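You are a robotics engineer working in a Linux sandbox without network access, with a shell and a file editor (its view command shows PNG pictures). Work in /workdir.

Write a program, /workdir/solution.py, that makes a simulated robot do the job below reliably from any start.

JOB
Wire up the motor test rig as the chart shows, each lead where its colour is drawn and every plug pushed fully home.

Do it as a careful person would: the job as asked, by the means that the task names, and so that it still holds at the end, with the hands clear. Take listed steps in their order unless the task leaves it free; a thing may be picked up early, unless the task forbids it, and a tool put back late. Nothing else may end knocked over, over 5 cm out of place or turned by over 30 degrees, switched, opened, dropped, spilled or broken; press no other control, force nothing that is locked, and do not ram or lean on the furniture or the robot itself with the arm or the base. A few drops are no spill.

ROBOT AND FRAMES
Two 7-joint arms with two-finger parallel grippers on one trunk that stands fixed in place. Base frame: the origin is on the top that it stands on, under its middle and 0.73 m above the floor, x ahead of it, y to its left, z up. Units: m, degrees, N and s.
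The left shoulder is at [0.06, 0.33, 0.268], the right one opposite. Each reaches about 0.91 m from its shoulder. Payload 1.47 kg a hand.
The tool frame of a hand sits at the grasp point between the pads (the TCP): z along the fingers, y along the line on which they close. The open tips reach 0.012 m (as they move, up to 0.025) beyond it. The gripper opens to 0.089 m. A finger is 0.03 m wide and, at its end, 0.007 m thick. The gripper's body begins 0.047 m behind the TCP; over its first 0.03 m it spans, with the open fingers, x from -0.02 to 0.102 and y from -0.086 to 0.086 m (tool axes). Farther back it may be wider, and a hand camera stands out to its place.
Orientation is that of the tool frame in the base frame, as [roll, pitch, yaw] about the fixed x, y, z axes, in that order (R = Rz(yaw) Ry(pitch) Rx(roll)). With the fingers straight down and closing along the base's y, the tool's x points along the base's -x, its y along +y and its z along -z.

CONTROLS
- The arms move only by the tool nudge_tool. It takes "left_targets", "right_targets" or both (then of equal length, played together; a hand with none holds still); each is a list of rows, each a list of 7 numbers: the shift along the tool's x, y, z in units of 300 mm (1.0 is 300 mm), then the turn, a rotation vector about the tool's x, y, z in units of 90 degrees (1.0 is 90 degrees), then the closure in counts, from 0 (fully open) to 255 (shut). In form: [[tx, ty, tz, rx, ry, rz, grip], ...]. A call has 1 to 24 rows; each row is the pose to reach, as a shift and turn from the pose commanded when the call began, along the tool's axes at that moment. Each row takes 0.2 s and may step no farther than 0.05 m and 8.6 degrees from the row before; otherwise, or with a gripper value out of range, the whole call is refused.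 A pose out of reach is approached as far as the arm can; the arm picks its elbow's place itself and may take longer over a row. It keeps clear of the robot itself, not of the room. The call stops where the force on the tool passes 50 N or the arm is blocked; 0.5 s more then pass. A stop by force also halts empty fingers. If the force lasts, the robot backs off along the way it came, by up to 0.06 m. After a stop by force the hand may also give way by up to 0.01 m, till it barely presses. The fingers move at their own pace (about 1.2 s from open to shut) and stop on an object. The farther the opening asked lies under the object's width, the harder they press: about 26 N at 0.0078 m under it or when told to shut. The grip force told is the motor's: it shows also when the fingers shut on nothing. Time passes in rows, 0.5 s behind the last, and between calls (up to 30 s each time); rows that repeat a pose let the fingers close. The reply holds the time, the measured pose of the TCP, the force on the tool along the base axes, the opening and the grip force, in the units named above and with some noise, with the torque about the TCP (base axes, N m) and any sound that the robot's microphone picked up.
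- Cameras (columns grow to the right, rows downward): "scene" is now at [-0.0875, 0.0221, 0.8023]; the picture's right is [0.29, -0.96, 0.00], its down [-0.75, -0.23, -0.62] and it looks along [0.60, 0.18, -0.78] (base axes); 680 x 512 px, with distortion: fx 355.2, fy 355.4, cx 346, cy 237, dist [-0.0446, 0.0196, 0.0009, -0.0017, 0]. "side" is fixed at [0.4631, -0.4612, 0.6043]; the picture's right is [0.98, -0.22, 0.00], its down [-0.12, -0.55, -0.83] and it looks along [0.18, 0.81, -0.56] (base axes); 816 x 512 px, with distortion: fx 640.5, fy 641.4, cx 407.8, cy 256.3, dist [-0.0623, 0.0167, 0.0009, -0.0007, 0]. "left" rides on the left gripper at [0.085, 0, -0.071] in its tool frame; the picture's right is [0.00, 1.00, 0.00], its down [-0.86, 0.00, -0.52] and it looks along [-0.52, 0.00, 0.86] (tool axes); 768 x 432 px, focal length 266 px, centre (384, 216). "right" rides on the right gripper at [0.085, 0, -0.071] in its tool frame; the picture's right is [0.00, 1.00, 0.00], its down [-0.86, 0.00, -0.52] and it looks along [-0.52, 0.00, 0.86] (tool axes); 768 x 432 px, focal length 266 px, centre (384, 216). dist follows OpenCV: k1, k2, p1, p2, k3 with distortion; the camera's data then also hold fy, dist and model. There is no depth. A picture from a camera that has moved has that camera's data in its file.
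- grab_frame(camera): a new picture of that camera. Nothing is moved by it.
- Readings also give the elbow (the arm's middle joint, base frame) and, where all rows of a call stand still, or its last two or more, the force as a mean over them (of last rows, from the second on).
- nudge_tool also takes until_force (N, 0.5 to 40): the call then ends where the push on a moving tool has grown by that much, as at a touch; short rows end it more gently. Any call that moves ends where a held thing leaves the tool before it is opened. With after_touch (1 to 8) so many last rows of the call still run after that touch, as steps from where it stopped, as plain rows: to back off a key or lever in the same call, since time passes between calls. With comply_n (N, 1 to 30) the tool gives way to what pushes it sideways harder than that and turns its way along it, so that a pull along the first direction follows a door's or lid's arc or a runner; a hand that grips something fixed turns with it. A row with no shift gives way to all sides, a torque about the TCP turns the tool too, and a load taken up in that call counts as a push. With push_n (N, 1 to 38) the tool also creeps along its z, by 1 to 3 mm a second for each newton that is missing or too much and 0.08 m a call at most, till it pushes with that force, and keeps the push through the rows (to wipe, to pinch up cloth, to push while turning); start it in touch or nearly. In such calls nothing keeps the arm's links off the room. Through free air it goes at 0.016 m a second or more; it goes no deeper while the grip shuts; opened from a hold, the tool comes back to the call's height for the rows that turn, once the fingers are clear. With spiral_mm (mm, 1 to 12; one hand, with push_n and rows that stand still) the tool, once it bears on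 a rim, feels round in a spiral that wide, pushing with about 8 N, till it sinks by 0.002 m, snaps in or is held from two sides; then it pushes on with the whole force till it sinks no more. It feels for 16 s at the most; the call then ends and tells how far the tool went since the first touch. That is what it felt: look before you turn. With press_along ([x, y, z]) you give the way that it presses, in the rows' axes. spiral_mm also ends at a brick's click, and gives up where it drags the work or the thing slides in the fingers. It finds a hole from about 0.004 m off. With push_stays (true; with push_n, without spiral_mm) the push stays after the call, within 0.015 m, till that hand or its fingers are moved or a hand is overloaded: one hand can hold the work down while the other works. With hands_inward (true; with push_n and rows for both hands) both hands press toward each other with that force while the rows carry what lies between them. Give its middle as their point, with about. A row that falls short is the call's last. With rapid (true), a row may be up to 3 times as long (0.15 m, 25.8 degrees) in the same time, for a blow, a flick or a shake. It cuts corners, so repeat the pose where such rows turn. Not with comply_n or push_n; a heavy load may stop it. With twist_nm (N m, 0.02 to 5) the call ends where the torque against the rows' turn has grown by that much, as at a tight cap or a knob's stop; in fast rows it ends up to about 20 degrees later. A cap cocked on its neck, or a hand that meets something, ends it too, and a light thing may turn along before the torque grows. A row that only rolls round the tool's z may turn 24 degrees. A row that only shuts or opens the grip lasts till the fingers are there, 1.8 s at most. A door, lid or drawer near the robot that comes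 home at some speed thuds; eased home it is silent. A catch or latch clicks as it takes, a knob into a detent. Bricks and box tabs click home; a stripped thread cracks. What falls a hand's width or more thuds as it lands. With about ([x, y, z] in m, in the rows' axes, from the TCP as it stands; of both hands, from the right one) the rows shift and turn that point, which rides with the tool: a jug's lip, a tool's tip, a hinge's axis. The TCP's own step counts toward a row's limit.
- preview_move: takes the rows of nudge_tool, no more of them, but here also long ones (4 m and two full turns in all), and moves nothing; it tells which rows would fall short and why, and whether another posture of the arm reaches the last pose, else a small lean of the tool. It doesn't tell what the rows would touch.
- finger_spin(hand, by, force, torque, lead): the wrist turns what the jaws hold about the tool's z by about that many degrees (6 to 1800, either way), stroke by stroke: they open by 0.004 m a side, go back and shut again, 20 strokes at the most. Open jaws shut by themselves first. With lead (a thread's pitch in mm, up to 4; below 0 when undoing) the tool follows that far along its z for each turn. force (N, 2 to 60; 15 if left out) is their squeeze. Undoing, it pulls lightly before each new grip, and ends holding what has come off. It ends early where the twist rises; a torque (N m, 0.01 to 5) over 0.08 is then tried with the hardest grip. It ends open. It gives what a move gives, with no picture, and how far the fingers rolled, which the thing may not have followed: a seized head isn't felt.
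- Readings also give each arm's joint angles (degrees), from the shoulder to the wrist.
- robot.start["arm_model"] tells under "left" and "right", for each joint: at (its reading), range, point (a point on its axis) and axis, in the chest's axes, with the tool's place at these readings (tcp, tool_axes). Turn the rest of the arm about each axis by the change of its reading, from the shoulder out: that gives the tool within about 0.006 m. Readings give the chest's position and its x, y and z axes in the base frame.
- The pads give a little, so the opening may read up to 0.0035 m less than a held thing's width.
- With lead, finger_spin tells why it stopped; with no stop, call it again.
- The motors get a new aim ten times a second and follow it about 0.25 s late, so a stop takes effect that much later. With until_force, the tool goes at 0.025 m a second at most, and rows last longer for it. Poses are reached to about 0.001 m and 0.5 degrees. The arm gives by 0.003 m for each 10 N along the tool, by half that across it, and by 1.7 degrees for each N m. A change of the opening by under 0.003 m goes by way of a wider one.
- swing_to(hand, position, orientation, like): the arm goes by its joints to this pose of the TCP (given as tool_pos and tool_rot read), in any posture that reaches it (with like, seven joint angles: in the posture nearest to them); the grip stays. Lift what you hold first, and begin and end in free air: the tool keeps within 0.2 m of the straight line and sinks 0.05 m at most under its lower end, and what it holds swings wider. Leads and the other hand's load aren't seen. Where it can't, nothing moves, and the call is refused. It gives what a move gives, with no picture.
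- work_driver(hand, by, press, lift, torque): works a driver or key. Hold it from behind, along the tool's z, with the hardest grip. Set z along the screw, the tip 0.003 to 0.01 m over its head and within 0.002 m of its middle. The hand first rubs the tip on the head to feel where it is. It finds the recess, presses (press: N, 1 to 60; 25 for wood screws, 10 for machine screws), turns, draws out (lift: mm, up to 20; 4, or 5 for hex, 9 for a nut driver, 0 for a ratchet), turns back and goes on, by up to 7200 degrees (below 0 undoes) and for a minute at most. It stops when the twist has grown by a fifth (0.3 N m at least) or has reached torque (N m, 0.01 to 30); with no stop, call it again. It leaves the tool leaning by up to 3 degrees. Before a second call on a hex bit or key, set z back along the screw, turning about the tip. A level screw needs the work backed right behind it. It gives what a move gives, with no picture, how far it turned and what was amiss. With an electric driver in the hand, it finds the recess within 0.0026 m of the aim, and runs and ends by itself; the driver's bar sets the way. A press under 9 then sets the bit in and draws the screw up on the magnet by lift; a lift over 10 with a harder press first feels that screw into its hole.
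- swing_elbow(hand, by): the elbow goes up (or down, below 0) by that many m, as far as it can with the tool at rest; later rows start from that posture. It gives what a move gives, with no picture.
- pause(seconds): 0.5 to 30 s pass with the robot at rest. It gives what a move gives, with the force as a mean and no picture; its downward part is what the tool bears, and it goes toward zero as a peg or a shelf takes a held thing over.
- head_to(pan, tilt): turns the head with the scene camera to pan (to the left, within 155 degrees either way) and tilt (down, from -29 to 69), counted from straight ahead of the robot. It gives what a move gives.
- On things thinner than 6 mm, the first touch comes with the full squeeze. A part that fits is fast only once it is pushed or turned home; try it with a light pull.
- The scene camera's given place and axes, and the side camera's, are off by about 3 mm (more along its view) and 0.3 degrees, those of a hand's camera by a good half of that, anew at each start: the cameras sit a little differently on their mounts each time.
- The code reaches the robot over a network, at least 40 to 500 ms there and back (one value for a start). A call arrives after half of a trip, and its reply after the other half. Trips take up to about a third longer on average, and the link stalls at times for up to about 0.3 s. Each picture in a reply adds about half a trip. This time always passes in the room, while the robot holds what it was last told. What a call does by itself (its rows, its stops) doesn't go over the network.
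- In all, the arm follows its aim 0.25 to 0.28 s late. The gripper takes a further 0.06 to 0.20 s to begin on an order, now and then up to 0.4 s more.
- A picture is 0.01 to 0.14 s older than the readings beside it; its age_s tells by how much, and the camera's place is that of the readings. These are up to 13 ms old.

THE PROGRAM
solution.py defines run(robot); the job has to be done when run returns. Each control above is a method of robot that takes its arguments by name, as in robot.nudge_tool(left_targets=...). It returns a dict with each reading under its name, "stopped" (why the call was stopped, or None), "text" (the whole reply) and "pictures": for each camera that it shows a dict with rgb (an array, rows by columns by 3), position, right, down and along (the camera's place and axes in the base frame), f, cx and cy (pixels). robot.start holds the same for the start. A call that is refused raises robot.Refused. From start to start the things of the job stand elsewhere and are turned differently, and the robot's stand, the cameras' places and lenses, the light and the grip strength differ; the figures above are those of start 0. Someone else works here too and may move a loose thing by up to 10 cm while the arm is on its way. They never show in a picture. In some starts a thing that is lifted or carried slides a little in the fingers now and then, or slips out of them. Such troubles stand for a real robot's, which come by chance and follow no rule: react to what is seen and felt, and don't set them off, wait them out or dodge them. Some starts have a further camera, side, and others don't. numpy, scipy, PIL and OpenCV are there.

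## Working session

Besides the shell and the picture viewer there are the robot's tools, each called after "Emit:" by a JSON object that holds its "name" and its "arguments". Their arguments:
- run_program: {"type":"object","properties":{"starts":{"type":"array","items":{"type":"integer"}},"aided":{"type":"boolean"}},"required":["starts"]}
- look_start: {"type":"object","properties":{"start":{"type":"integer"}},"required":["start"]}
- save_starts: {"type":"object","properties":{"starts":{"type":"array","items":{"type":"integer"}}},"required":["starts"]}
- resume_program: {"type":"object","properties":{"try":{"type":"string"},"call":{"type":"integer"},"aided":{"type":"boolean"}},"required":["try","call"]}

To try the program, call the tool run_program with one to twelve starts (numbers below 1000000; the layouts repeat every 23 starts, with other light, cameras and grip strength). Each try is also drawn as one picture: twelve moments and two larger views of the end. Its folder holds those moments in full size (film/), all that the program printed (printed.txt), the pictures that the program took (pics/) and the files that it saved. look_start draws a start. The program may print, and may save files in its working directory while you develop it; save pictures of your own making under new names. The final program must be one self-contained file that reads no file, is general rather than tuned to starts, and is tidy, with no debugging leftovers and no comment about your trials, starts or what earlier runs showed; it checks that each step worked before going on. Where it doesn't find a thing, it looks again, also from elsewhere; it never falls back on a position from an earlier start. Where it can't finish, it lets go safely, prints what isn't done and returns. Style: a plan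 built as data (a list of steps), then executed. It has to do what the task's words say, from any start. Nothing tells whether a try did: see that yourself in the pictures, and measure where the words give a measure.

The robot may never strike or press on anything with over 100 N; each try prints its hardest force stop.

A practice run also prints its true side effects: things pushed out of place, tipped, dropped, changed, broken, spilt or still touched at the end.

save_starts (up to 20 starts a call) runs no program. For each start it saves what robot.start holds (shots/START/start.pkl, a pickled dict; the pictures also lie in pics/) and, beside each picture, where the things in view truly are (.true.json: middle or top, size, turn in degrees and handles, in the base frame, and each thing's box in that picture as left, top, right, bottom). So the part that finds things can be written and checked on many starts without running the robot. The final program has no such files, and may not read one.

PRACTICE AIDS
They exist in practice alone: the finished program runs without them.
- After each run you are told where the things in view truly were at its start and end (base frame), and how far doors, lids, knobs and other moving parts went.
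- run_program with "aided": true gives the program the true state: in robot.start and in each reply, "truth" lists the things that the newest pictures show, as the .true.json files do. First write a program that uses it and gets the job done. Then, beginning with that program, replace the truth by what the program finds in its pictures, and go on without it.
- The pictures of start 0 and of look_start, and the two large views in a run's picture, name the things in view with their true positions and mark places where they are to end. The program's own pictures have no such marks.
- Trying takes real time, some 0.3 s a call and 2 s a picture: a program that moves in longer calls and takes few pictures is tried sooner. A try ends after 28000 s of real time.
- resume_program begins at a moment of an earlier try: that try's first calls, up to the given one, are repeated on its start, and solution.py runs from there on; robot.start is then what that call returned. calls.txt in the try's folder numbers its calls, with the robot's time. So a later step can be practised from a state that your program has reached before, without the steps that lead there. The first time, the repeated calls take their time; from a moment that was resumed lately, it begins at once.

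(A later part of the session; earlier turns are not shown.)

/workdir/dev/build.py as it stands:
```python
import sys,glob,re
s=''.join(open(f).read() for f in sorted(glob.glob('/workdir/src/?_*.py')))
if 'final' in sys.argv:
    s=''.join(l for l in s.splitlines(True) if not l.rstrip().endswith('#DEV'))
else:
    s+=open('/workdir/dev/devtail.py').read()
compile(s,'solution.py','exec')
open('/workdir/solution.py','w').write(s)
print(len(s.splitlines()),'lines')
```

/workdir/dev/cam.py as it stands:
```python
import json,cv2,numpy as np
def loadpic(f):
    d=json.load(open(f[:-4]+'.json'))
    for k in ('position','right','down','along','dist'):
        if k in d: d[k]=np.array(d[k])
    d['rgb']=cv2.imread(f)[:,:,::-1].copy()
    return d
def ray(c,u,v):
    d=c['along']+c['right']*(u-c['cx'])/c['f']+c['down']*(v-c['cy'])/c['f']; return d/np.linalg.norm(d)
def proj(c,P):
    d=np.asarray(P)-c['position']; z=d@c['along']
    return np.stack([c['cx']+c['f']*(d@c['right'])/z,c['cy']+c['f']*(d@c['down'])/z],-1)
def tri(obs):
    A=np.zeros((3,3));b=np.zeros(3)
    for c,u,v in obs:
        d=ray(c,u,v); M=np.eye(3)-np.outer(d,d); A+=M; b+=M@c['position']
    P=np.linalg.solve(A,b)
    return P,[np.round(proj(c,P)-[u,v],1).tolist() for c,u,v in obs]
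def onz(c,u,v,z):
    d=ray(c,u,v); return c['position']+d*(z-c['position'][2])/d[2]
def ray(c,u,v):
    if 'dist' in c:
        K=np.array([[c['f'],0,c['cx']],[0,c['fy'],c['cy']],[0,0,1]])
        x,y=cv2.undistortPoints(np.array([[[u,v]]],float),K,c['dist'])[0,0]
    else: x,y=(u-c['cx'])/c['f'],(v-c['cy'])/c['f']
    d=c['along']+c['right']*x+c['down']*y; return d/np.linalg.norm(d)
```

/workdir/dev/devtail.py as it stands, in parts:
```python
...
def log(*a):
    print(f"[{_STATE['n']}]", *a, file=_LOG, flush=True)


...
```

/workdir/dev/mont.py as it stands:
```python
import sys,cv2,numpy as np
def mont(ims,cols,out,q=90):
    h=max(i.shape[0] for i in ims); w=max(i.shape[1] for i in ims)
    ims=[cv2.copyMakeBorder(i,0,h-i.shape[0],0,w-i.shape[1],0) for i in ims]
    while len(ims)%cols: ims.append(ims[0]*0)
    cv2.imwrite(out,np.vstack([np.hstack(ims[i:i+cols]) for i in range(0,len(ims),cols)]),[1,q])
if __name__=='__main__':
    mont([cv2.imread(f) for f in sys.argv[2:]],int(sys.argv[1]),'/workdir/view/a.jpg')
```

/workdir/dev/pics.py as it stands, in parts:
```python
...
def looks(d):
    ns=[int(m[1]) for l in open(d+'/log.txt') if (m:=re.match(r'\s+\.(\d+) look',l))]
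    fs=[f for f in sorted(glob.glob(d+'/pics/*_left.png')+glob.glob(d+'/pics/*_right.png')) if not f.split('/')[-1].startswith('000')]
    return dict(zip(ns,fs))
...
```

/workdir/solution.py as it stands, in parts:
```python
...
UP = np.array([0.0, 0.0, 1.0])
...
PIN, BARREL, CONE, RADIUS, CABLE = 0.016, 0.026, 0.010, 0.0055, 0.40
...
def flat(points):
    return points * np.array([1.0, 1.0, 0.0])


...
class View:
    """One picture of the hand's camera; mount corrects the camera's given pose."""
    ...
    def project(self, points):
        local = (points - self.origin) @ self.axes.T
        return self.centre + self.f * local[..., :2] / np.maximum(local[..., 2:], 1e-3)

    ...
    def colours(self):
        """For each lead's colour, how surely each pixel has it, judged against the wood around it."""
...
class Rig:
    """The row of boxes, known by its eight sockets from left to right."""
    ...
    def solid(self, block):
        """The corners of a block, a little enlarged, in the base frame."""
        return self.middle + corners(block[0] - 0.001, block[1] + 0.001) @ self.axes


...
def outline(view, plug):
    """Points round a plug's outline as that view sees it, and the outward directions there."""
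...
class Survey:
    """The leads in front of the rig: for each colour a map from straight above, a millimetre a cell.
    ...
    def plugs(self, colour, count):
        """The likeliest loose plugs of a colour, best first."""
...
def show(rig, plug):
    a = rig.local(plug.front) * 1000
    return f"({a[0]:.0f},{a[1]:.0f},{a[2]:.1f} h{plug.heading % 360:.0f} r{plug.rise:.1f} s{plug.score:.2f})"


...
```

View /workdir/view/a.jpg

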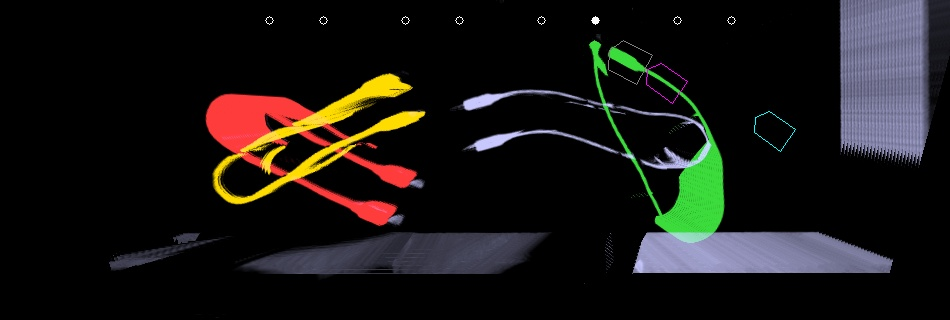

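Emit:
{"name": "run_program", "arguments": {"starts": [0,3,8,14], "aided": true}}

```text
start 0: the program crashed; ended at 207 s after 117 calls; force stops 0; side effects: rig green plug a is still touched; picture: runs/012_start0/film.png
truly, at the start (base frame, m): red test lead middle [0.423, 0.081, 0.005]; red test plug middle [0.536, 0.098, 0.006], turned 176.0 degrees; red test plug middle [0.525, 0.139, 0.006], turned -154.0 degrees; yellow test lead middle [0.427, 0.08, 0.004]; yellow test plug middle [0.483, 0.181, 0.006], turned 73.0 degrees; yellow test plug middle [0.444, 0.195, 0.006], turned -176.0 degrees; green test lead middle [0.719, 0.436, 0.002]; green test plug middle [0.619, 0.345, 0.006], turned 50.0 degrees; green test plug middle [0.596, 0.38, 0.006], turned 33.0 degrees; black test lead middle [0.638, 0.324, 0.002]; black test plug middle [0.561, 0.225, 0.006], turned 84.0 degrees; black test plug middle [0.524, 0.245, 0.006], turned 44.0 degrees; wiring chart middle [0.337, 0.504, 0.133], turned 46.0 degrees
truly, at the end (base frame, m): red test lead middle [0.423, 0.081, 0.005]; red test plug middle [0.536, 0.098, 0.006], turned 176.0 degrees; red test plug middle [0.525, 0.139, 0.006], turned -154.0 degrees; yellow test lead middle [0.427, 0.08, 0.004]; yellow test plug middle [0.483, 0.181, 0.006], turned 73.0 degrees; yellow test plug middle [0.444, 0.195, 0.006], turned -176.0 degrees; green test lead middle [0.742, 0.406, 0.018]; green test plug middle [0.688, 0.274, 0.066], turned -124.0 degrees; green test plug middle [0.595, 0.38, 0.006], turned 110.0 degrees; black test lead middle [0.639, 0.322, 0.002]; black test plug middle [0.561, 0.225, 0.006], turned 59.0 degrees; black test plug middle [0.524, 0.245, 0.006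], turned 51.0 degrees; wiring chart middle [0.337, 0.504, 0.133], turned 46.0 degrees
Traceback (most recent call last):
  File "solution.py", line 976, in run
    job.wire(colour)
    ~~~~~~~~^^^^^^^^
  File "solution.py", line 872, in wire
    self.plug_in(survey, colour, hold, sockets[-1] if on_left else sockets[0])
    ~~~~~~~~~~~~^^^^^^^^^^^^^^^^^^^^^^^^^^^^^^^^^^^^^^^^^^^^^^^^^^^^^^^^^^^^^^
  File "solution.py", line 938, in plug_in
    hand.look(); log("in hand", in_hand(hand, colour), "believed", grip * 1000)  #DEV
                                ~~~~~~~^^^^^^^^^^^^^^
  File "solution.py", line 1038, in in_hand
    return f"{np.round((t['centre'] - hand.position) @ hand.axes * 1000, 1)} tilt {t['tilt']} op {hand.opening}"
                       ~~~~~~~~~~~~~~~~~~~~~~~~~~~~~~^~~~~~~~~~~
ValueError: matmul: Input operand 1 does not have enough dimensions (has 0, gufunc core with signature (n?,k),(k,m?)->(n?,m?) requires 1)

start 3: the program crashed; ended at 120 s after 70 calls; force stops 0; side effects: rig green plug a is still touched; picture: runs/012_start3/film.png
truly, at the start (base frame, m): red test lead middle [0.473, 0.137, 0.003]; red test plug middle [0.59, 0.153, 0.006], turned -114.0 degrees; red test plug middle [0.576, 0.185, 0.006], turned -53.0 degrees; yellow test lead middle [0.451, 0.187, 0.003]; yellow test plug middle [0.543, 0.259, 0.006], turned -53.0 degrees; yellow test plug middle [0.51, 0.284, 0.006], turned -76.0 degrees; green test lead middle [0.72, 0.509, 0.002]; green test plug middle [0.658, 0.393, 0.006], turned 68.0 degrees; green test plug middle [0.621, 0.413, 0.006], turned 60.0 degrees; black test lead middle [0.775, 0.323, 0.002]; black test plug middle [0.684, 0.222, 0.006], turned 51.0 degrees; black test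 plug middle [0.658, 0.254, 0.006], turned 38.0 degrees; wiring chart middle [0.314, 0.489, 0.133], turned 37.0 degrees
truly, at the end (base frame, m): red test lead middle [0.473, 0.137, 0.003]; red test plug middle [0.59, 0.153, 0.006], turned -114.0 degrees; red test plug middle [0.576, 0.185, 0.006], turned -53.0 degrees; yellow test lead middle [0.451, 0.187, 0.003]; yellow test plug middle [0.543, 0.259, 0.006], turned -53.0 degrees; yellow test plug middle [0.51, 0.284, 0.006], turned -76.0 degrees; green test lead middle [0.736, 0.498, 0.017]; green test plug middle [0.68, 0.387, 0.066], turned 4.0 degrees; green test plug middle [0.621, 0.413, 0.006], turned 140.0 degrees; black test lead middle [0.775, 0.323, 0.002]; black test plug middle [0.684, 0.222, 0.006], turned 51.0 degrees; black test plug middle [0.658, 0.254, 0.006], turned 38.0 degrees; wiring chart middle [0.314, 0.489, 0.133], turned 37.0 degrees
Traceback (most recent call last):
  File "solution.py", line 976, in run
    job.wire(colour)
    ~~~~~~~~^^^^^^^^
  File "solution.py", line 872, in wire
    self.plug_in(survey, colour, hold, sockets[-1] if on_left else sockets[0])
    ~~~~~~~~~~~~^^^^^^^^^^^^^^^^^^^^^^^^^^^^^^^^^^^^^^^^^^^^^^^^^^^^^^^^^^^^^^
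  File "solution.py", line 938, in plug_in
    hand.look(); log("in hand", in_hand(hand, colour), "believed", grip * 1000)  #DEV
                                ~~~~~~~^^^^^^^^^^^^^^
  File "solution.py", line 1038, in in_hand
    return f"{np.round((t['centre'] - hand.position) @ hand.axes * 1000, 1)} tilt {t['tilt']} op {hand.opening}"
                       ~~~~~~~~~~~~~~~~~~~~~~~~~~~~~~^~~~~~~~~~~
ValueError: matmul: Input operand 1 does not have enough dimensions (has 0, gufunc core with signature (n?,k),(k,m?)->(n?,m?) requires 1)

start 8: the program crashed; ended at 185 s after 96 calls; force stops 0; side effects: rig green plug b is still touched; picture: runs/012_start8/film.png
truly, at the start (base frame, m): red test lead middle [0.465, 0.081, 0.002]; red test plug middle [0.559, 0.149, 0.006], turned -124.0 degrees; red test plug middle [0.529, 0.178, 0.006], turned -166.0 degrees; yellow test lead middle [0.472, 0.207, 0.002]; yellow test plug middle [0.565, 0.276, 0.006], turned -116.0 degrees; yellow test plug middle [0.534, 0.305, 0.006], turned -147.0 degrees; green test lead middle [0.708, 0.438, 0.003]; green test plug middle [0.636, 0.323, 0.006], turned -131.0 degrees; green test plug middle [0.604, 0.35, 0.006], turned 56.0 degrees; black test lead middle [0.686, 0.34, 0.003]; black test plug middle [0.657, 0.207, 0.006], turned 145.0 degrees; black test plug middle [0.618, 0.223, 0.006], turned 147.0 degrees; wiring chart middle [0.351, 0.545, 0.133], turned 47.0 degrees
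truly, at the end (base frame, m): red test lead middle [0.465, 0.081, 0.002]; red test plug middle [0.559, 0.149, 0.006], turned -124.0 degrees; red test plug middle [0.529, 0.178, 0.006], turned -166.0 degrees; yellow test lead middle [0.472, 0.207, 0.002]; yellow test plug middle [0.565, 0.276, 0.006], turned -116.0 degrees; yellow test plug middle [0.534, 0.305, 0.006], turned -147.0 degrees; green test lead middle [0.743, 0.44, 0.017]; green test plug middle [0.698, 0.343, 0.006], turned -141.0 degrees; green test plug middle [0.627, 0.346, 0.065], turned 112.0 degrees; black test lead middle [0.737, 0.349, 0.003]; black test plug middle [0.673, 0.235, 0.006], turned 57.0 degrees; black test plug middle [0.635, 0.253, 0.006], turned 128.0 degrees; wiring chart middle [0.351, 0.545, 0.133], turned 47.0 degrees
Traceback (most recent call last):
  File "solution.py", line 976, in run
    job.wire(colour)
    ~~~~~~~~^^^^^^^^
  File "solution.py", line 872, in wire
    self.plug_in(survey, colour, hold, sockets[-1] if on_left else sockets[0])
    ~~~~~~~~~~~~^^^^^^^^^^^^^^^^^^^^^^^^^^^^^^^^^^^^^^^^^^^^^^^^^^^^^^^^^^^^^^
  File "solution.py", line 938, in plug_in
    hand.look(); log("in hand", in_hand(hand, colour), "believed", grip * 1000)  #DEV
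                                ~~~~~~~^^^^^^^^^^^^^^
  File "solution.py", line 1038, in in_hand
    return f"{np.round((t['centre'] - hand.position) @ hand.axes * 1000, 1)} tilt {t['tilt']} op {hand.opening}"
                       ~~~~~~~~~~~~~~~~~~~~~~~~~~~~~~^~~~~~~~~~~
ValueError: matmul: Input operand 1 does not have enough dimensions (has 0, gufunc core with signature (n?,k),(k,m?)->(n?,m?) requires 1)

start 14: the program crashed; ended at 76 s after 49 calls; force stops 0; side effects: rig green plug b is still touched; picture: runs/012_start14/film.png
truly, at the start (base frame, m): red test lead middle [0.417, 0.113, 0.003]; red test plug middle [0.537, 0.123, 0.006], turned -155.0 degrees; red test plug middle [0.518, 0.159, 0.006], turned 11.0 degrees; yellow test lead middle [0.45, 0.198, 0.004]; yellow test plug middle [0.542, 0.267, 0.006], turned -49.0 degrees; yellow test plug middle [0.512, 0.297, 0.006], turned -51.0 degrees; green test lead middle [0.668, 0.337, 0.003]; green test plug middle [0.62, 0.211, 0.006], turned 60.0 degrees; green test plug middle [0.583, 0.232, 0.006], turned 90.0 degrees; black test lead middle [0.767, 0.433, 0.002]; black test plug middle [0.682, 0.327, 0.006], turned 62.0 degrees; black test plug middle [0.654, 0.358, 0.006], turned 60.0 degrees; wiring chart middle [0.329, 0.534, 0.133], turned 61.0 degrees
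truly, at the end (base frame, m): red test lead middle [0.417, 0.113, 0.003]; red test plug middle [0.537, 0.123, 0.006], turned -155.0 degrees; red test plug middle [0.518, 0.159, 0.006], turned 11.0 degrees; yellow test lead middle [0.45, 0.198, 0.004]; yellow test plug middle [0.542, 0.267, 0.006], turned -49.0 degrees; yellow test plug middle [0.512, 0.297, 0.006], turned -51.0 degrees; green test lead middle [0.667, 0.334, 0.019]; green test plug middle [0.62, 0.211, 0.006], turned 60.0 degrees; green test plug middle [0.584, 0.232, 0.066], turned 148.0 degrees; black test lead middle [0.767, 0.433, 0.002]; black test plug middle [0.682, 0.327, 0.006], turned 62.0 degrees; black test plug middle [0.654, 0.358, 0.006], turned 73.0 degrees; wiring chart middle [0.329, 0.534, 0.133], turned 61.0 degrees
Traceback (most recent call last):
  File "solution.py", line 976, in run
    job.wire(colour)
    ~~~~~~~~^^^^^^^^
  File "solution.py", line 872, in wire
    self.plug_in(survey, colour, hold, sockets[-1] if on_left else sockets[0])
    ~~~~~~~~~~~~^^^^^^^^^^^^^^^^^^^^^^^^^^^^^^^^^^^^^^^^^^^^^^^^^^^^^^^^^^^^^^
  File "solution.py", line 938, in plug_in
    hand.look(); log("in hand", in_hand(hand, colour), "believed", grip * 1000)  #DEV
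                                ~~~~~~~^^^^^^^^^^^^^^
  File "solution.py", line 1038, in in_hand
    return f"{np.round((t['centre'] - hand.position) @ hand.axes * 1000, 1)} tilt {t['tilt']} op {hand.opening}"
                       ~~~~~~~~~~~~~~~~~~~~~~~~~~~~~~^~~~~~~~~~~
ValueError: matmul: Input operand 1 does not have enough dimensions (has 0, gufunc core with signature (n?,k),(k,m?)->(n?,m?) requires 1)
```

```bash
cd /workdir; cat > dev/brief.py <<'EOF'
import sys,glob,re
for d in sorted(glob.glob(f'/workdir/runs/{sys.argv[1]}*')):
    print('==',d.split('/')[-1]); out=''
    J=[]
    for l in open(d+'/log.txt'):
        if (m:=re.search(r' J \[\s*(\S+?)\.\s',l)): J.append(int(m[1]))
        if not l.startswith('['): continue
        m=re.match(r'\[(\d+)\] (.*)',l.strip()); n,t=m[1],m[2]
        if t.startswith('rig'): continue
        t=re.sub(r'(\d\.\d{4})\d+',r'\1',t).replace('tilt 90 ','').replace(' [0.0, 0.011]','').replace('[0.0, 0.011]','').replace(' r0.0','').replace(' r-0.0','').replace("'",'')
        t=re.sub(r' +',' ',t); t=re.sub(r'op 0.011\d?','',t)
        if '-v' not in sys.argv:
            if t.startswith(('refit','in hand','first push','gripped')): continue
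            t=re.sub(r'pushed (\d) \[.*\]',r'pushed \1',t)
        out+=(f'\n{n} ' if t.startswith('SURVEY') else ' | ')+t.replace('SURVEY ','')
    print(out.strip()); print('J1 range',min(J),max(J))
EOF
python3 dev/brief.py 012
```

```text
== 012_start0
35 green [] [(111,37,8.2 h215 r6.0 s1.00) c10.0, (102,78,9.4 h215 r8.7 s0.99) c2.4] | DRAG [227. 104.] h213 gap 0.012 c2.3 to [227. 152.] h238 c3.3
59 green [] [(110,36,8.5 h213 r6.6 s1.00) c10.1, (116,99,7.0 h185 r2.1 s0.99) c1.9] | DRAG [219. 156.] h223 gap 0.012 c2.2 to [219. 180.] h248 c2.9
83 green [] [(108,145,8.2 h198 r6.0 s1.00) c3.6, (111,34,6.4 h205 r-0.9 s1.00) c10.7] | DRAG [166. 172.] h205 gap 0.012 c1.2 to [166. 172.] h230 c1.5
109 green [] [(102,178,7.9 h230 r3.9 s1.00) c0.0, (111,34,6.4 h205 r-0.9 s0.99) c10.7]
J1 range -54 18
== 012_start14
39 green [] [(-41,177,6.0 h240 r-0.1 s1.00) c0.0, (-52,136,5.7 h240 r-0.1 s1.00) c0.0]
J1 range -45 21
== 012_start3
40 green [] [(114,75,8.6 h242 r6.5 s1.00) c10.4, (103,35,9.8 h243 r9.5 s0.99) c10.1] | DRAG [135. 68.] h62 gap 0.019 c1.2 to [147. 92.] h37 c1.6
62 green [] [(103,35,8.7 h242 r5.4 s1.00) c10.0, (126,90,7.1 h222 r2.2 s1.00) c0.0]
J1 range -43 17
== 012_start8
35 green [] [(45,65,5.7 h229 r-0.9 s1.00) c10.0, (49,107,6.2 h229 r-1.2 s1.00) c2.9] | DRAG [156. 102.] h46 gap 0.012 c2.0 to [228. 174.] h46 c3.0 | TROUBLE green the left hand cant reach its place
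64 green [] [(46,65,6.1 h227 r-0.9 s1.00) c10.0, (107,134,8.0 h213 r3.5 s1.00) c1.5] | DRAG [126. 65.] h222 gap 0.012 c1.5 to [138. 89.] h222 c1.8
88 green [] [(58,83,6.2 h221 r-0.7 s1.00) c0.0, (108,134,8.2 h212 r4.5 s0.99) c2.0]
J1 range -83 20
```

```bash
cd /workdir && sed -i "s/(t\['centre'\] - hand.position) @ hand.axes \* 1000/hand.axes.inv().apply(t['centre'] - hand.position) * 1000/" dev/devtail.py && python3 dev/mont.py 2 runs/012_start0/map_*.png runs/012_start8/map_0[36]*.png; grep -B3 -A6 -n "TROUBLE" runs/012_start8/log.txt | cut -c1-220;  grep -E "refit" runs/012*/log.txt | cut -c1-200
```

```text
54-  .50 t95.2 unz [830.9 263.5 126.2] h46.1 J [-6. 70.  1.] F [0.4 0.5 0.4] op 0.0109   ['left hand out of reach, approached as far as the arm can: row 1 (row 1: the arm is stretched; short by 0.019 m and 0.0 degrees)']
55-  .51 t96.2 unz [831.1 262.5 127.3] h46.1 J [-6. 70.  1.] F [0.6 0.3 0.1] op 0.0109   ['left hand out of reach, approached as far as the arm can: row 1 (row 1: the arm is stretched; short by 0.016 m and 0.0 degrees)']
56-  .52 t97.2 unz [830.2 261.8 130.8] h46.1 J [-6. 70.  1.] F [0.6 0.4 0.2] op 0.0109   ['left hand out of reach, approached as far as the arm can: row 1 (row 1: the arm is stretched; short by 0.016 m and 0.0 degrees)']
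57:[52] TROUBLE green the left hand can't reach its place
58-  .53 t98.6 unz [830.3 261.9 131.1] h46.1 J [-6. 70.  1.] F [0.1 0.6 0.7] op 0.0198   
59-  .54 t100.5 unz [829.3 261.2 144.8] h46.1 J [-6. 70.  1.] F [ 0.4  0.3 -0.4] op 0.0198   
60-  .55 t104.0 unz [702.5 237.  144.4] h135.0 J [-1. 24. -2.] F [-0.3  0.1  0. ] op 0.0888   
61-  .56 look
62-  .57 t106.2 unz [780.6 123.  147.4] h135.0 J [-19.  22.  -0.] F [-0.2  0.4  0.5] op 0.0888   
63-  .58 look
runs/012_start0/log.txt:[113] refit (102,179,6.1 h231 r0.2 s1.00) 1.0 err ahead -0.6 side 0.5 z 0.1 tilt 90 [0.0, 0.011]
runs/012_start14/log.txt:[45] refit (-52,136,5.6 h240 r-0.1 s1.00) 1.0 err ahead -0.6 side 0.3 z -0.4 tilt 90 [0.0, 0.011]
runs/012_start3/log.txt:[66] refit (126,90,6.3 h222 r-0.1 s0.99) 1.0 err ahead -0.1 side 0.6 z 0.3 tilt 90 [0.0, 0.011]
runs/012_start8/log.txt:[92] refit (58,83,6.2 h221 r-0.8 s1.00) 1.0 err ahead -1.4 side -0.4 z 0.3 tilt 90 [0.0, 0.011]
```

View /workdir/view/a.jpg

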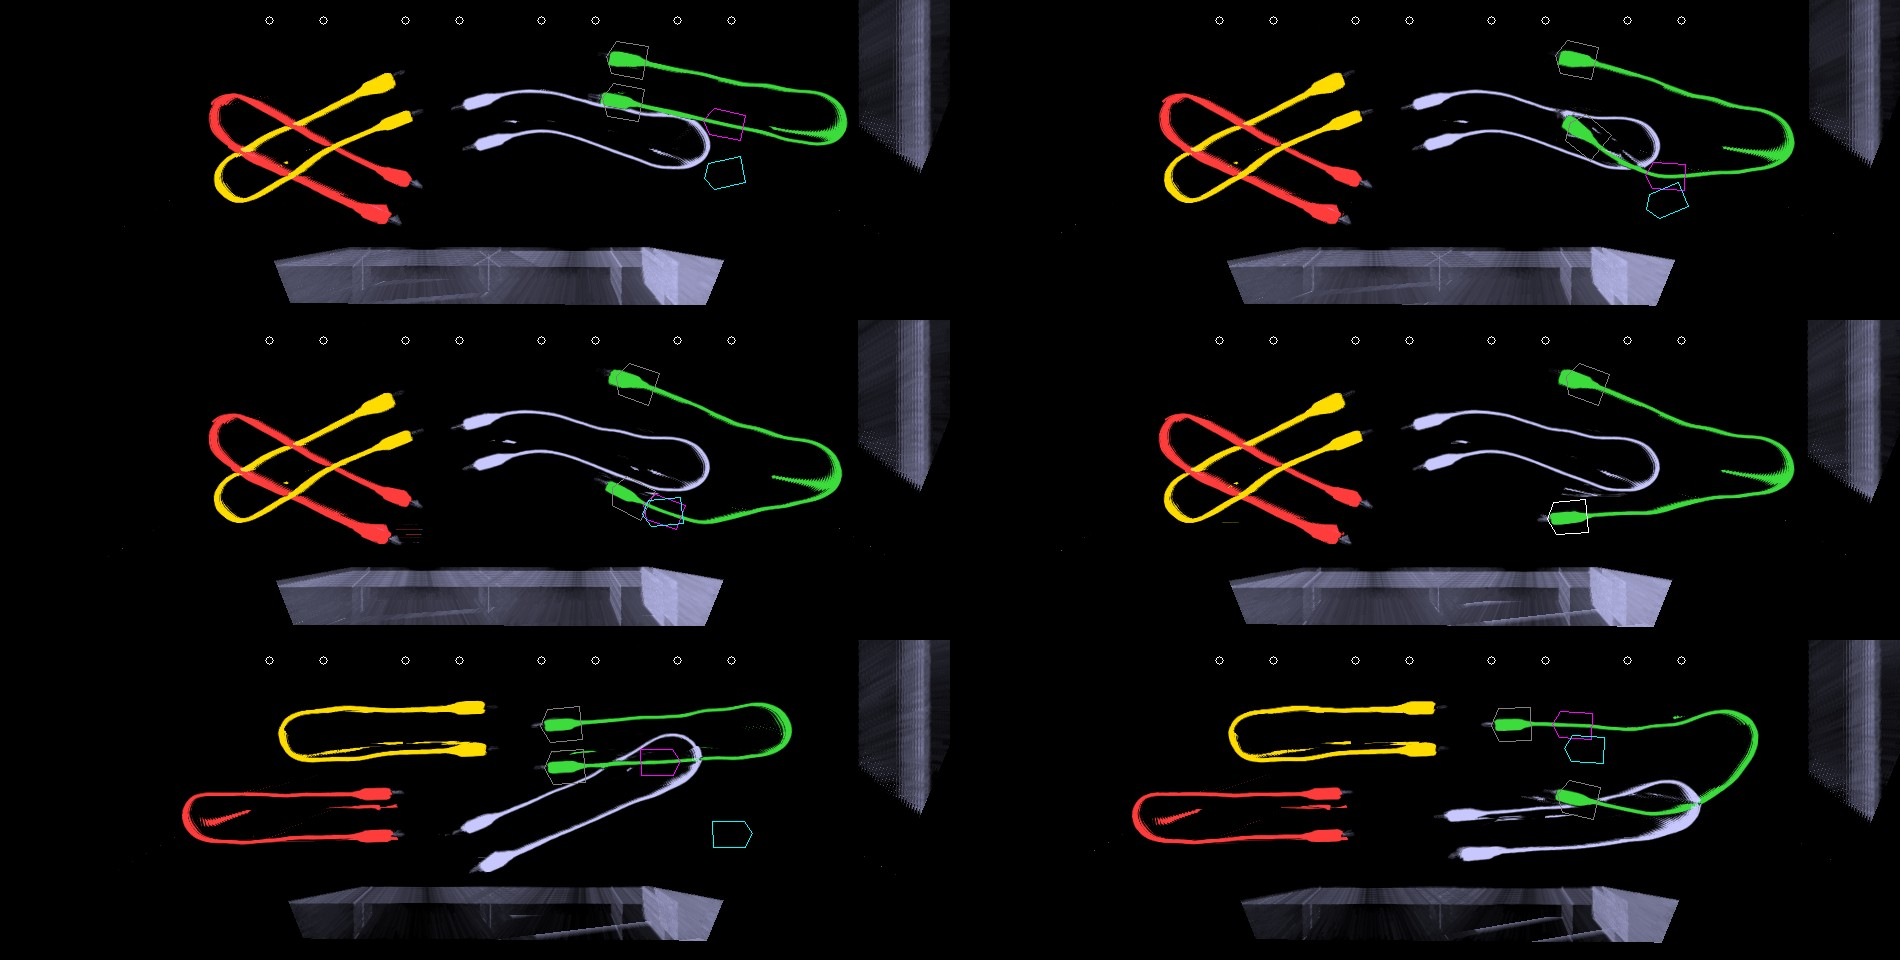

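```bash
cd /workdir && python3 dev/build.py && cat > dev/replay.py <<'EOF'
import sys,glob,time,json,os,pickle,re
sys.path.insert(0,'/workdir/dev')
from cam import loadpic
from pics import looks
from mont import mont
os.chdir('/tmp'); exec(open('/workdir/solution.py').read())
class J: pass
def openings(d):
    o={}; last=0.089
    for l in open(d+'/log.txt'):
        if (m:=re.search(r' op (\S+)',l)) and l.startswith('  .'): last=float(m[1])
        if (m:=re.match(r'\s+\.(\d+) look',l)): o[int(m[1])]=last
    return o
def load(run,n,count=None):
    d=glob.glob(f'/workdir/runs/{run}')[0]; L=looks(d); O=openings(d)
    st=pickle.load(open(f'{d}/state_{n:03d}.pkl','rb')); rig=Rig(st['sockets'])
    ns=[k for k in L if k<=n][-(count or st.get('count',5)):]
    vs=[view_at(d,k,rig,st['mount']) for k in ns]
    j=J(); j.rig=rig; j.seated=st['seated']; j.hand=J(); j.hand.mount=st['mount']; j.hand.heading=0; j.chart=st['chart']; j.failures=st['failures']; j.colour=st['colour']; j.dir=d
    return j,vs
def view_at(d,k,rig,mount):
    v=View(loadpic(looks(d)[k]),openings(d)[k],mount); v.solids=[rig.solid(b) for b in rig.blocks]; return v
def states(run):
    return [(d.split('/')[-1],int(f[-7:-4])) for d in sorted(glob.glob(f'/workdir/runs/{run}')) for f in sorted(glob.glob(d+'/state_*.pkl'))]
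def crop(v,p,img=None,r=32,z=7,plug=None):
    c=v.project(p).round().astype(int); im=(v.rgb[...,::-1]*1.4).clip(0,255).astype(np.uint8) if img is None else np.dstack([img*255]*3).astype(np.uint8)
    im=cv2.copyMakeBorder(im,200,200,200,200,0)[c[1]-r+200:c[1]+r+200,c[0]-r+200:c[0]+r+200]
    im=cv2.resize(im,None,fx=z,fy=z,interpolation=cv2.INTER_CUBIC)
    if plug is not None:
        for q in v.project(outline(v,plug)[0]): cv2.circle(im,tuple(((q-c+r+0.5)*z).astype(int).tolist()),2,(255,0,255),-1)
    return im
EOF
python3 - <<'EOF'
exec(open('/workdir/dev/replay.py').read())
j,vs=load('012_start0',35)
S=Survey(j.rig,vs,j.seated); p=S.plugs('green',2)[0]; print(show(j.rig,p))
q=p._replace(front=flat(p.front)+RADIUS*UP,rise=0.0)
ims=[crop(v,p.middle,None,28,6,q) for v in vs]+[crop(v,p.middle,v.colours['green'],28,6,q) for v in vs]
mont(ims,5,'/workdir/view/a.jpg')
EOF
```

```text
1070 lines
(111,37,8.2 h215 r6.0 s1.00)
```

View /workdir/view/a.jpg

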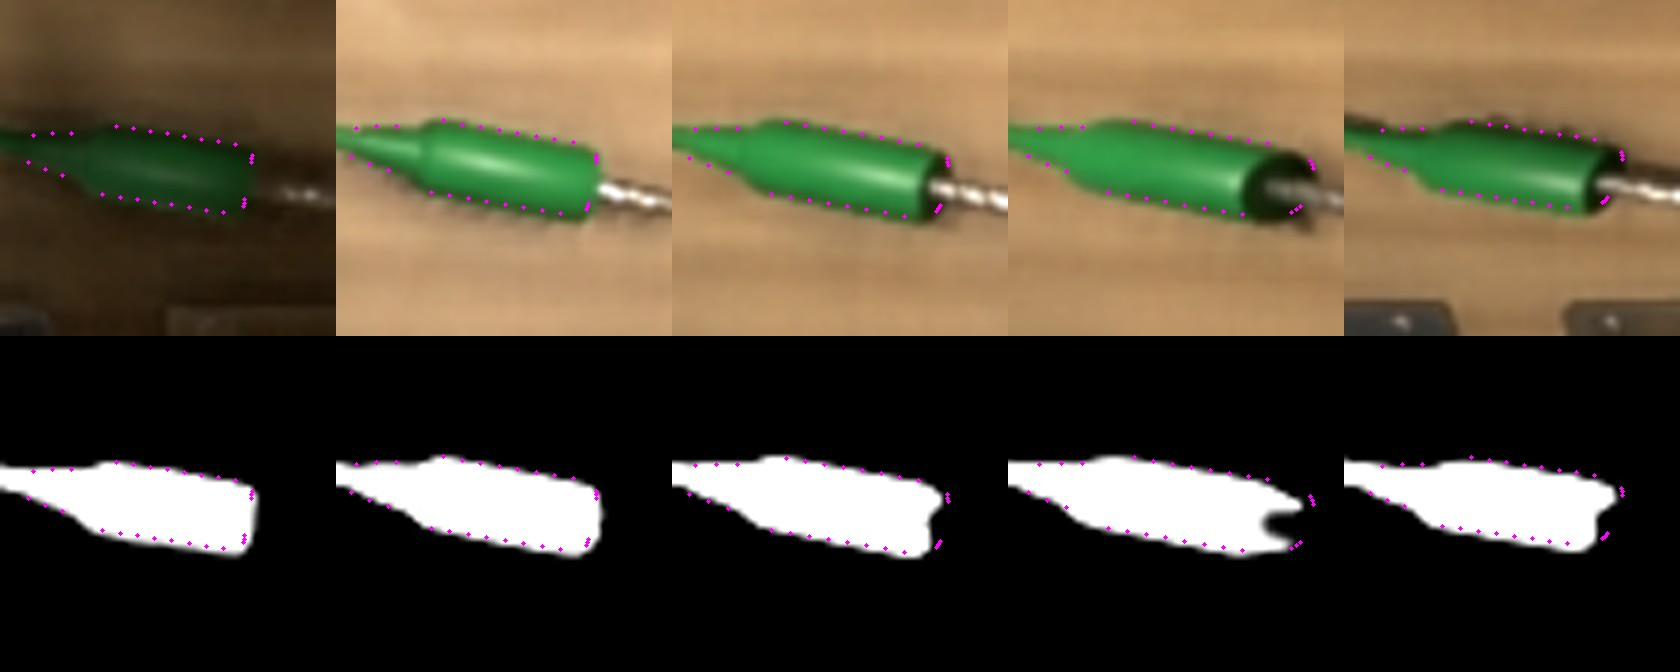

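```bash
cd /workdir; ls; wc -l src/* dev/*; cat src/a_head.py src/b_motion.py
```

```text
dev
pics
runs
shots
solution.py
src
start0
view
   82 src/a_head.py
  112 src/b_motion.py
  110 src/c_view.py
  193 src/d_rig.py
  303 src/e_plugs.py
  182 src/f_job.py
   43 dev/base.py
   16 dev/brief.py
    9 dev/build.py
   26 dev/cam.py
   25 dev/col.py
   88 dev/devtail.py
    9 dev/fk.py
    8 dev/mont.py
   21 dev/pics.py
   31 dev/replay.py
   17 dev/sheet.py
   12 dev/stats.py
   15 dev/t_maps.py
   23 dev/t_plug.py
   20 dev/t_rig.py
   19 dev/t_survey.py
 1364 total
"""Wire up the motor test rig as its chart shows.

The left hand does the work with its own camera: it finds the boxes and their
sockets, reads the chart, and then takes each plug from the table and pushes it
into its socket until it snaps home.  Lengths are in metres, angles in degrees.
"""
from collections import Counter, namedtuple
from contextlib import suppress
from functools import cached_property
from itertools import product

import cv2
import numpy as np
from scipy import ndimage, optimize
from scipy.spatial.transform import Rotation

COLOURS = ("red", "yellow", "green", "black")
UP = np.array([0.0, 0.0, 1.0])

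# A plug's parts, and the cable between two plugs.
PIN, BARREL, CONE, RADIUS, CABLE = 0.016, 0.026, 0.010, 0.0055, 0.40
# A box with its two sockets; the sockets' true places are measured.
BOX_WIDTH, BOX_DEPTH, BOX_TOP = 0.120, 0.080, 0.072
SOCKET_HEIGHT, SOCKET_GAP, RING = 0.042, 0.054, 0.0085
# The hand, in its tool frame: how far the nearly shut fingers reach, and its camera.
FINGERTIP, FINGER_HALF_WIDTH = 0.0253, 0.016
HAND_BODY = np.array([-0.02, -0.086, -0.077]), np.array([0.102, 0.086, -0.047])
CAMERA_PLACE = np.array([0.085, 0.0, -0.071])
CAMERA_AXES = np.array([[0.0, 1.0, 0.0], [-0.856, 0.0, -0.517], [-0.517, 0.0, 0.856]])
SHOULDER = np.array([0.06, 0.33, 0.268])
# Closures in counts, and how far the fingers open to take a barrel and a cable.
OPEN, SHUT, BARREL_GAP, CABLE_GAP = 0, 255, 0.019, 0.012
# Heights of the tool's point: over a held plug's axis, clear of the seated plugs, clear of all on the boxes.
GRIP_BELOW, CARRY_HEIGHT, CRUISE_HEIGHT = 0.0213, 0.087, 0.145


class Trouble(Exception):
    """A step did not work out."""


def unit(vector):
    return vector / np.linalg.norm(vector, axis=-1, keepdims=True)


def direction(heading, rise=0.0):
    """Unit vector with that heading about the vertical, rising by that angle."""
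    a, b = np.broadcast_arrays(np.radians(heading), np.radians(rise))
    return np.stack([np.cos(a) * np.cos(b), np.sin(a) * np.cos(b), np.sin(b)], -1)


def heading_of(vector):
    return np.degrees(np.arctan2(vector[..., 1], vector[..., 0]))


def wrapped(angle):
    return (angle + 180.0) % 360.0 - 180.0


def ramp(value, low, high):
    return np.clip((value - low) / (high - low), 0.0, 1.0)


def flat(points):
    return points * np.array([1.0, 1.0, 0.0])


def corners(low, high):
    return np.array(list(product(*zip(low, high))))


def finger_blocks(opening):
    """The fingers as blocks (low corner, high corner) in the tool frame."""
    back = 0.055 - np.sqrt(0.055 ** 2 - (opening / 2 - 0.009) ** 2)
    blocks = []
    for thick, top, bottom in ((0.007, 0.010, FINGERTIP), (0.013, -0.016, 0.010), (0.024, -0.030, -0.016),
                               (0.040, -0.037, -0.030), (0.055, -0.047, -0.037)):
        for inner, outer in ((opening / 2, opening / 2 + thick), (-opening / 2 - thick, -opening / 2)):
            blocks.append((np.array([-FINGER_HALF_WIDTH, inner, top - back]),
                           np.array([FINGER_HALF_WIDTH, outer, bottom - back])))
    return blocks


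# ---------------------------------------------------------------- moving a hand

def tool_axes(heading, lean=0.0):
    """Axes of a hand that points down, its camera looking along heading; lean tips the view up."""
    ahead = direction(heading)
    upright = Rotation.from_matrix(np.column_stack([-ahead, np.cross(UP, ahead), -UP]))
    return upright * Rotation.from_euler("y", -lean, degrees=True)


def wrist_heading(position, heading):
    """A heading as the left wrist gets to it: it can't turn past the way the arm itself points."""
    limit = heading_of(position - SHOULDER)
    return limit + (heading - limit) % 360.0


def wrist_room(position, heading):
    """How far a heading, counted as the wrist does, lies from the wrist's stops."""
    return 180.0 - abs(heading - heading_of(position - SHOULDER) - 180.0)


class Hand:
    """One arm: its readings, and the pose that it was last told to take (aim, aim_axes, heading)."""

    def __init__(self, robot, side):
        self.robot, self.side = robot, side
        self.grip, self.mount, self.heading = OPEN, np.zeros(6), 360.0
        self.aim, self.aim_axes = np.zeros(3), Rotation.identity()
        self.note(robot.start, 1.0)

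    def note(self, reading, trust=0.0):
        """Take in a reply; trust is the share by which the aim is drawn to the measured pose."""
        self.reading = reading  #DEV
        self.position = np.array(reading[f"{self.side}_tool_pos"], float)
        self.axes = Rotation.from_euler("xyz", reading[f"{self.side}_tool_rot"], degrees=True)
        self.opening, self.joints = reading[f"{self.side}_opening"], reading[f"{self.side}_joint angles"]
        self.stopped, self.snapped = reading.get("stopped"), "snap" in reading.get("text", "")
        if self.stopped or np.linalg.norm(self.position - self.aim) > 0.01:
            trust = 1.0
        self.aim = self.aim + trust * (self.position - self.aim)
        self.aim_axes = self.aim_axes * (self.aim_axes.inv() * self.axes) ** trust
        self.heading += wrapped(heading_of(np.cross(self.aim_axes.apply([0, 1, 0]), UP)) - self.heading)

    def nudge(self, poses, trust=0.0, **options):
        """Play a list of (position, axes)."""
        to_tool = self.aim_axes.inv()
        rows = [[*to_tool.apply(position - self.aim) / 0.3, *(to_tool * axes).as_rotvec(True) / 90.0, self.grip]
                for position, axes in poses]
        reading = self.robot.nudge_tool(**{f"{self.side}_targets": np.array(rows).tolist()}, **options)
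        self.aim, self.aim_axes = poses[-1]
        self.note(reading, trust)
        trace(self, rows, options)  #DEV

    def move(self, position, heading=None, lean=0.0, step=0.04, **options):
        """Go along a straight line; tells whether the move ran to its end."""
        goal = np.array([self.heading if heading is None else heading, lean])
        for _ in range(6):
            down = self.aim_axes.inv().apply(-UP)
            angles = np.array([self.heading, np.degrees(np.arctan2(down[0], down[2]))])
            shift, turn, roll = position - self.aim, goal - angles, tool_axes(*angles).inv() * self.aim_axes
            swing = np.linalg.norm(turn) + np.degrees(roll.magnitude())
            count = int(max(np.linalg.norm(shift) / step, swing / 8.0)) + 1
            poses = [(self.aim + share * shift, tool_axes(*(angles + share * turn)) * roll ** (1 - share))
                     for share in np.arange(1, min(count, 20) + 1) / count]
            self.nudge(poses + poses[-1:], 0.3, **options)
            if self.stopped or count <= 20:
                return not self.stopped
        return False

    def reach(self, position, heading=None, lean=0.0, within=0.008, **options):
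        """Move through free air and make sure of getting there."""
        heading = self.heading if heading is None else heading
        for _ in range(5):
            if not self.move(position, heading, lean, **options):
                raise Trouble(f"the {self.side} hand was stopped on its way")
            askew = (self.axes.inv() * tool_axes(heading, lean)).magnitude()
            miss = max(np.linalg.norm(position - self.position), 0.04 * askew)
            if miss < within:
                return
        if miss > within + 0.002:
            raise Trouble(f"the {self.side} hand can't reach its place")

    def shift(self, vector, step=0.01, **options):
        """Shift the aim, also while touching something; tells whether that ran to its end."""
        count = int(np.linalg.norm(vector) / step) + 1
        self.nudge([(self.aim + k / count * vector, self.aim_axes) for k in range(1, count + 1)], **options)
        return not self.stopped

    def press_ahead(self, force, **options):
        """Push with that force the way a held plug points."""
        self.nudge([(self.aim, self.aim_axes)] * 12, 1.0, push_n=force, press_along=[-1, 0, 0], **options)

    def set_grip(self, grip):
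        if grip != self.grip:
            self.grip = grip
            self.nudge([(self.aim, self.aim_axes)])

    def open_to(self, gap):
        self.set_grip(int(np.interp(gap, [0.012, 0.0186, 0.0259, 0.054], [222, 200, 180, 100])))

    def mind_elbow(self):
        """Bring the elbow back up over the arm, which keeps the shoulder off the chart."""
        if abs(self.joints[2]) > 25:
            with suppress(self.robot.Refused):
                self.note(self.robot.swing_elbow(hand=self.side, by=0.2))
                trace(self, [], "elbow")  #DEV

    def look(self):
        reply = self.robot.grab_frame(camera=self.side)
        trace_look(self, reply)  #DEV
        return View(reply["pictures"][self.side], self.opening, self.mount)
```

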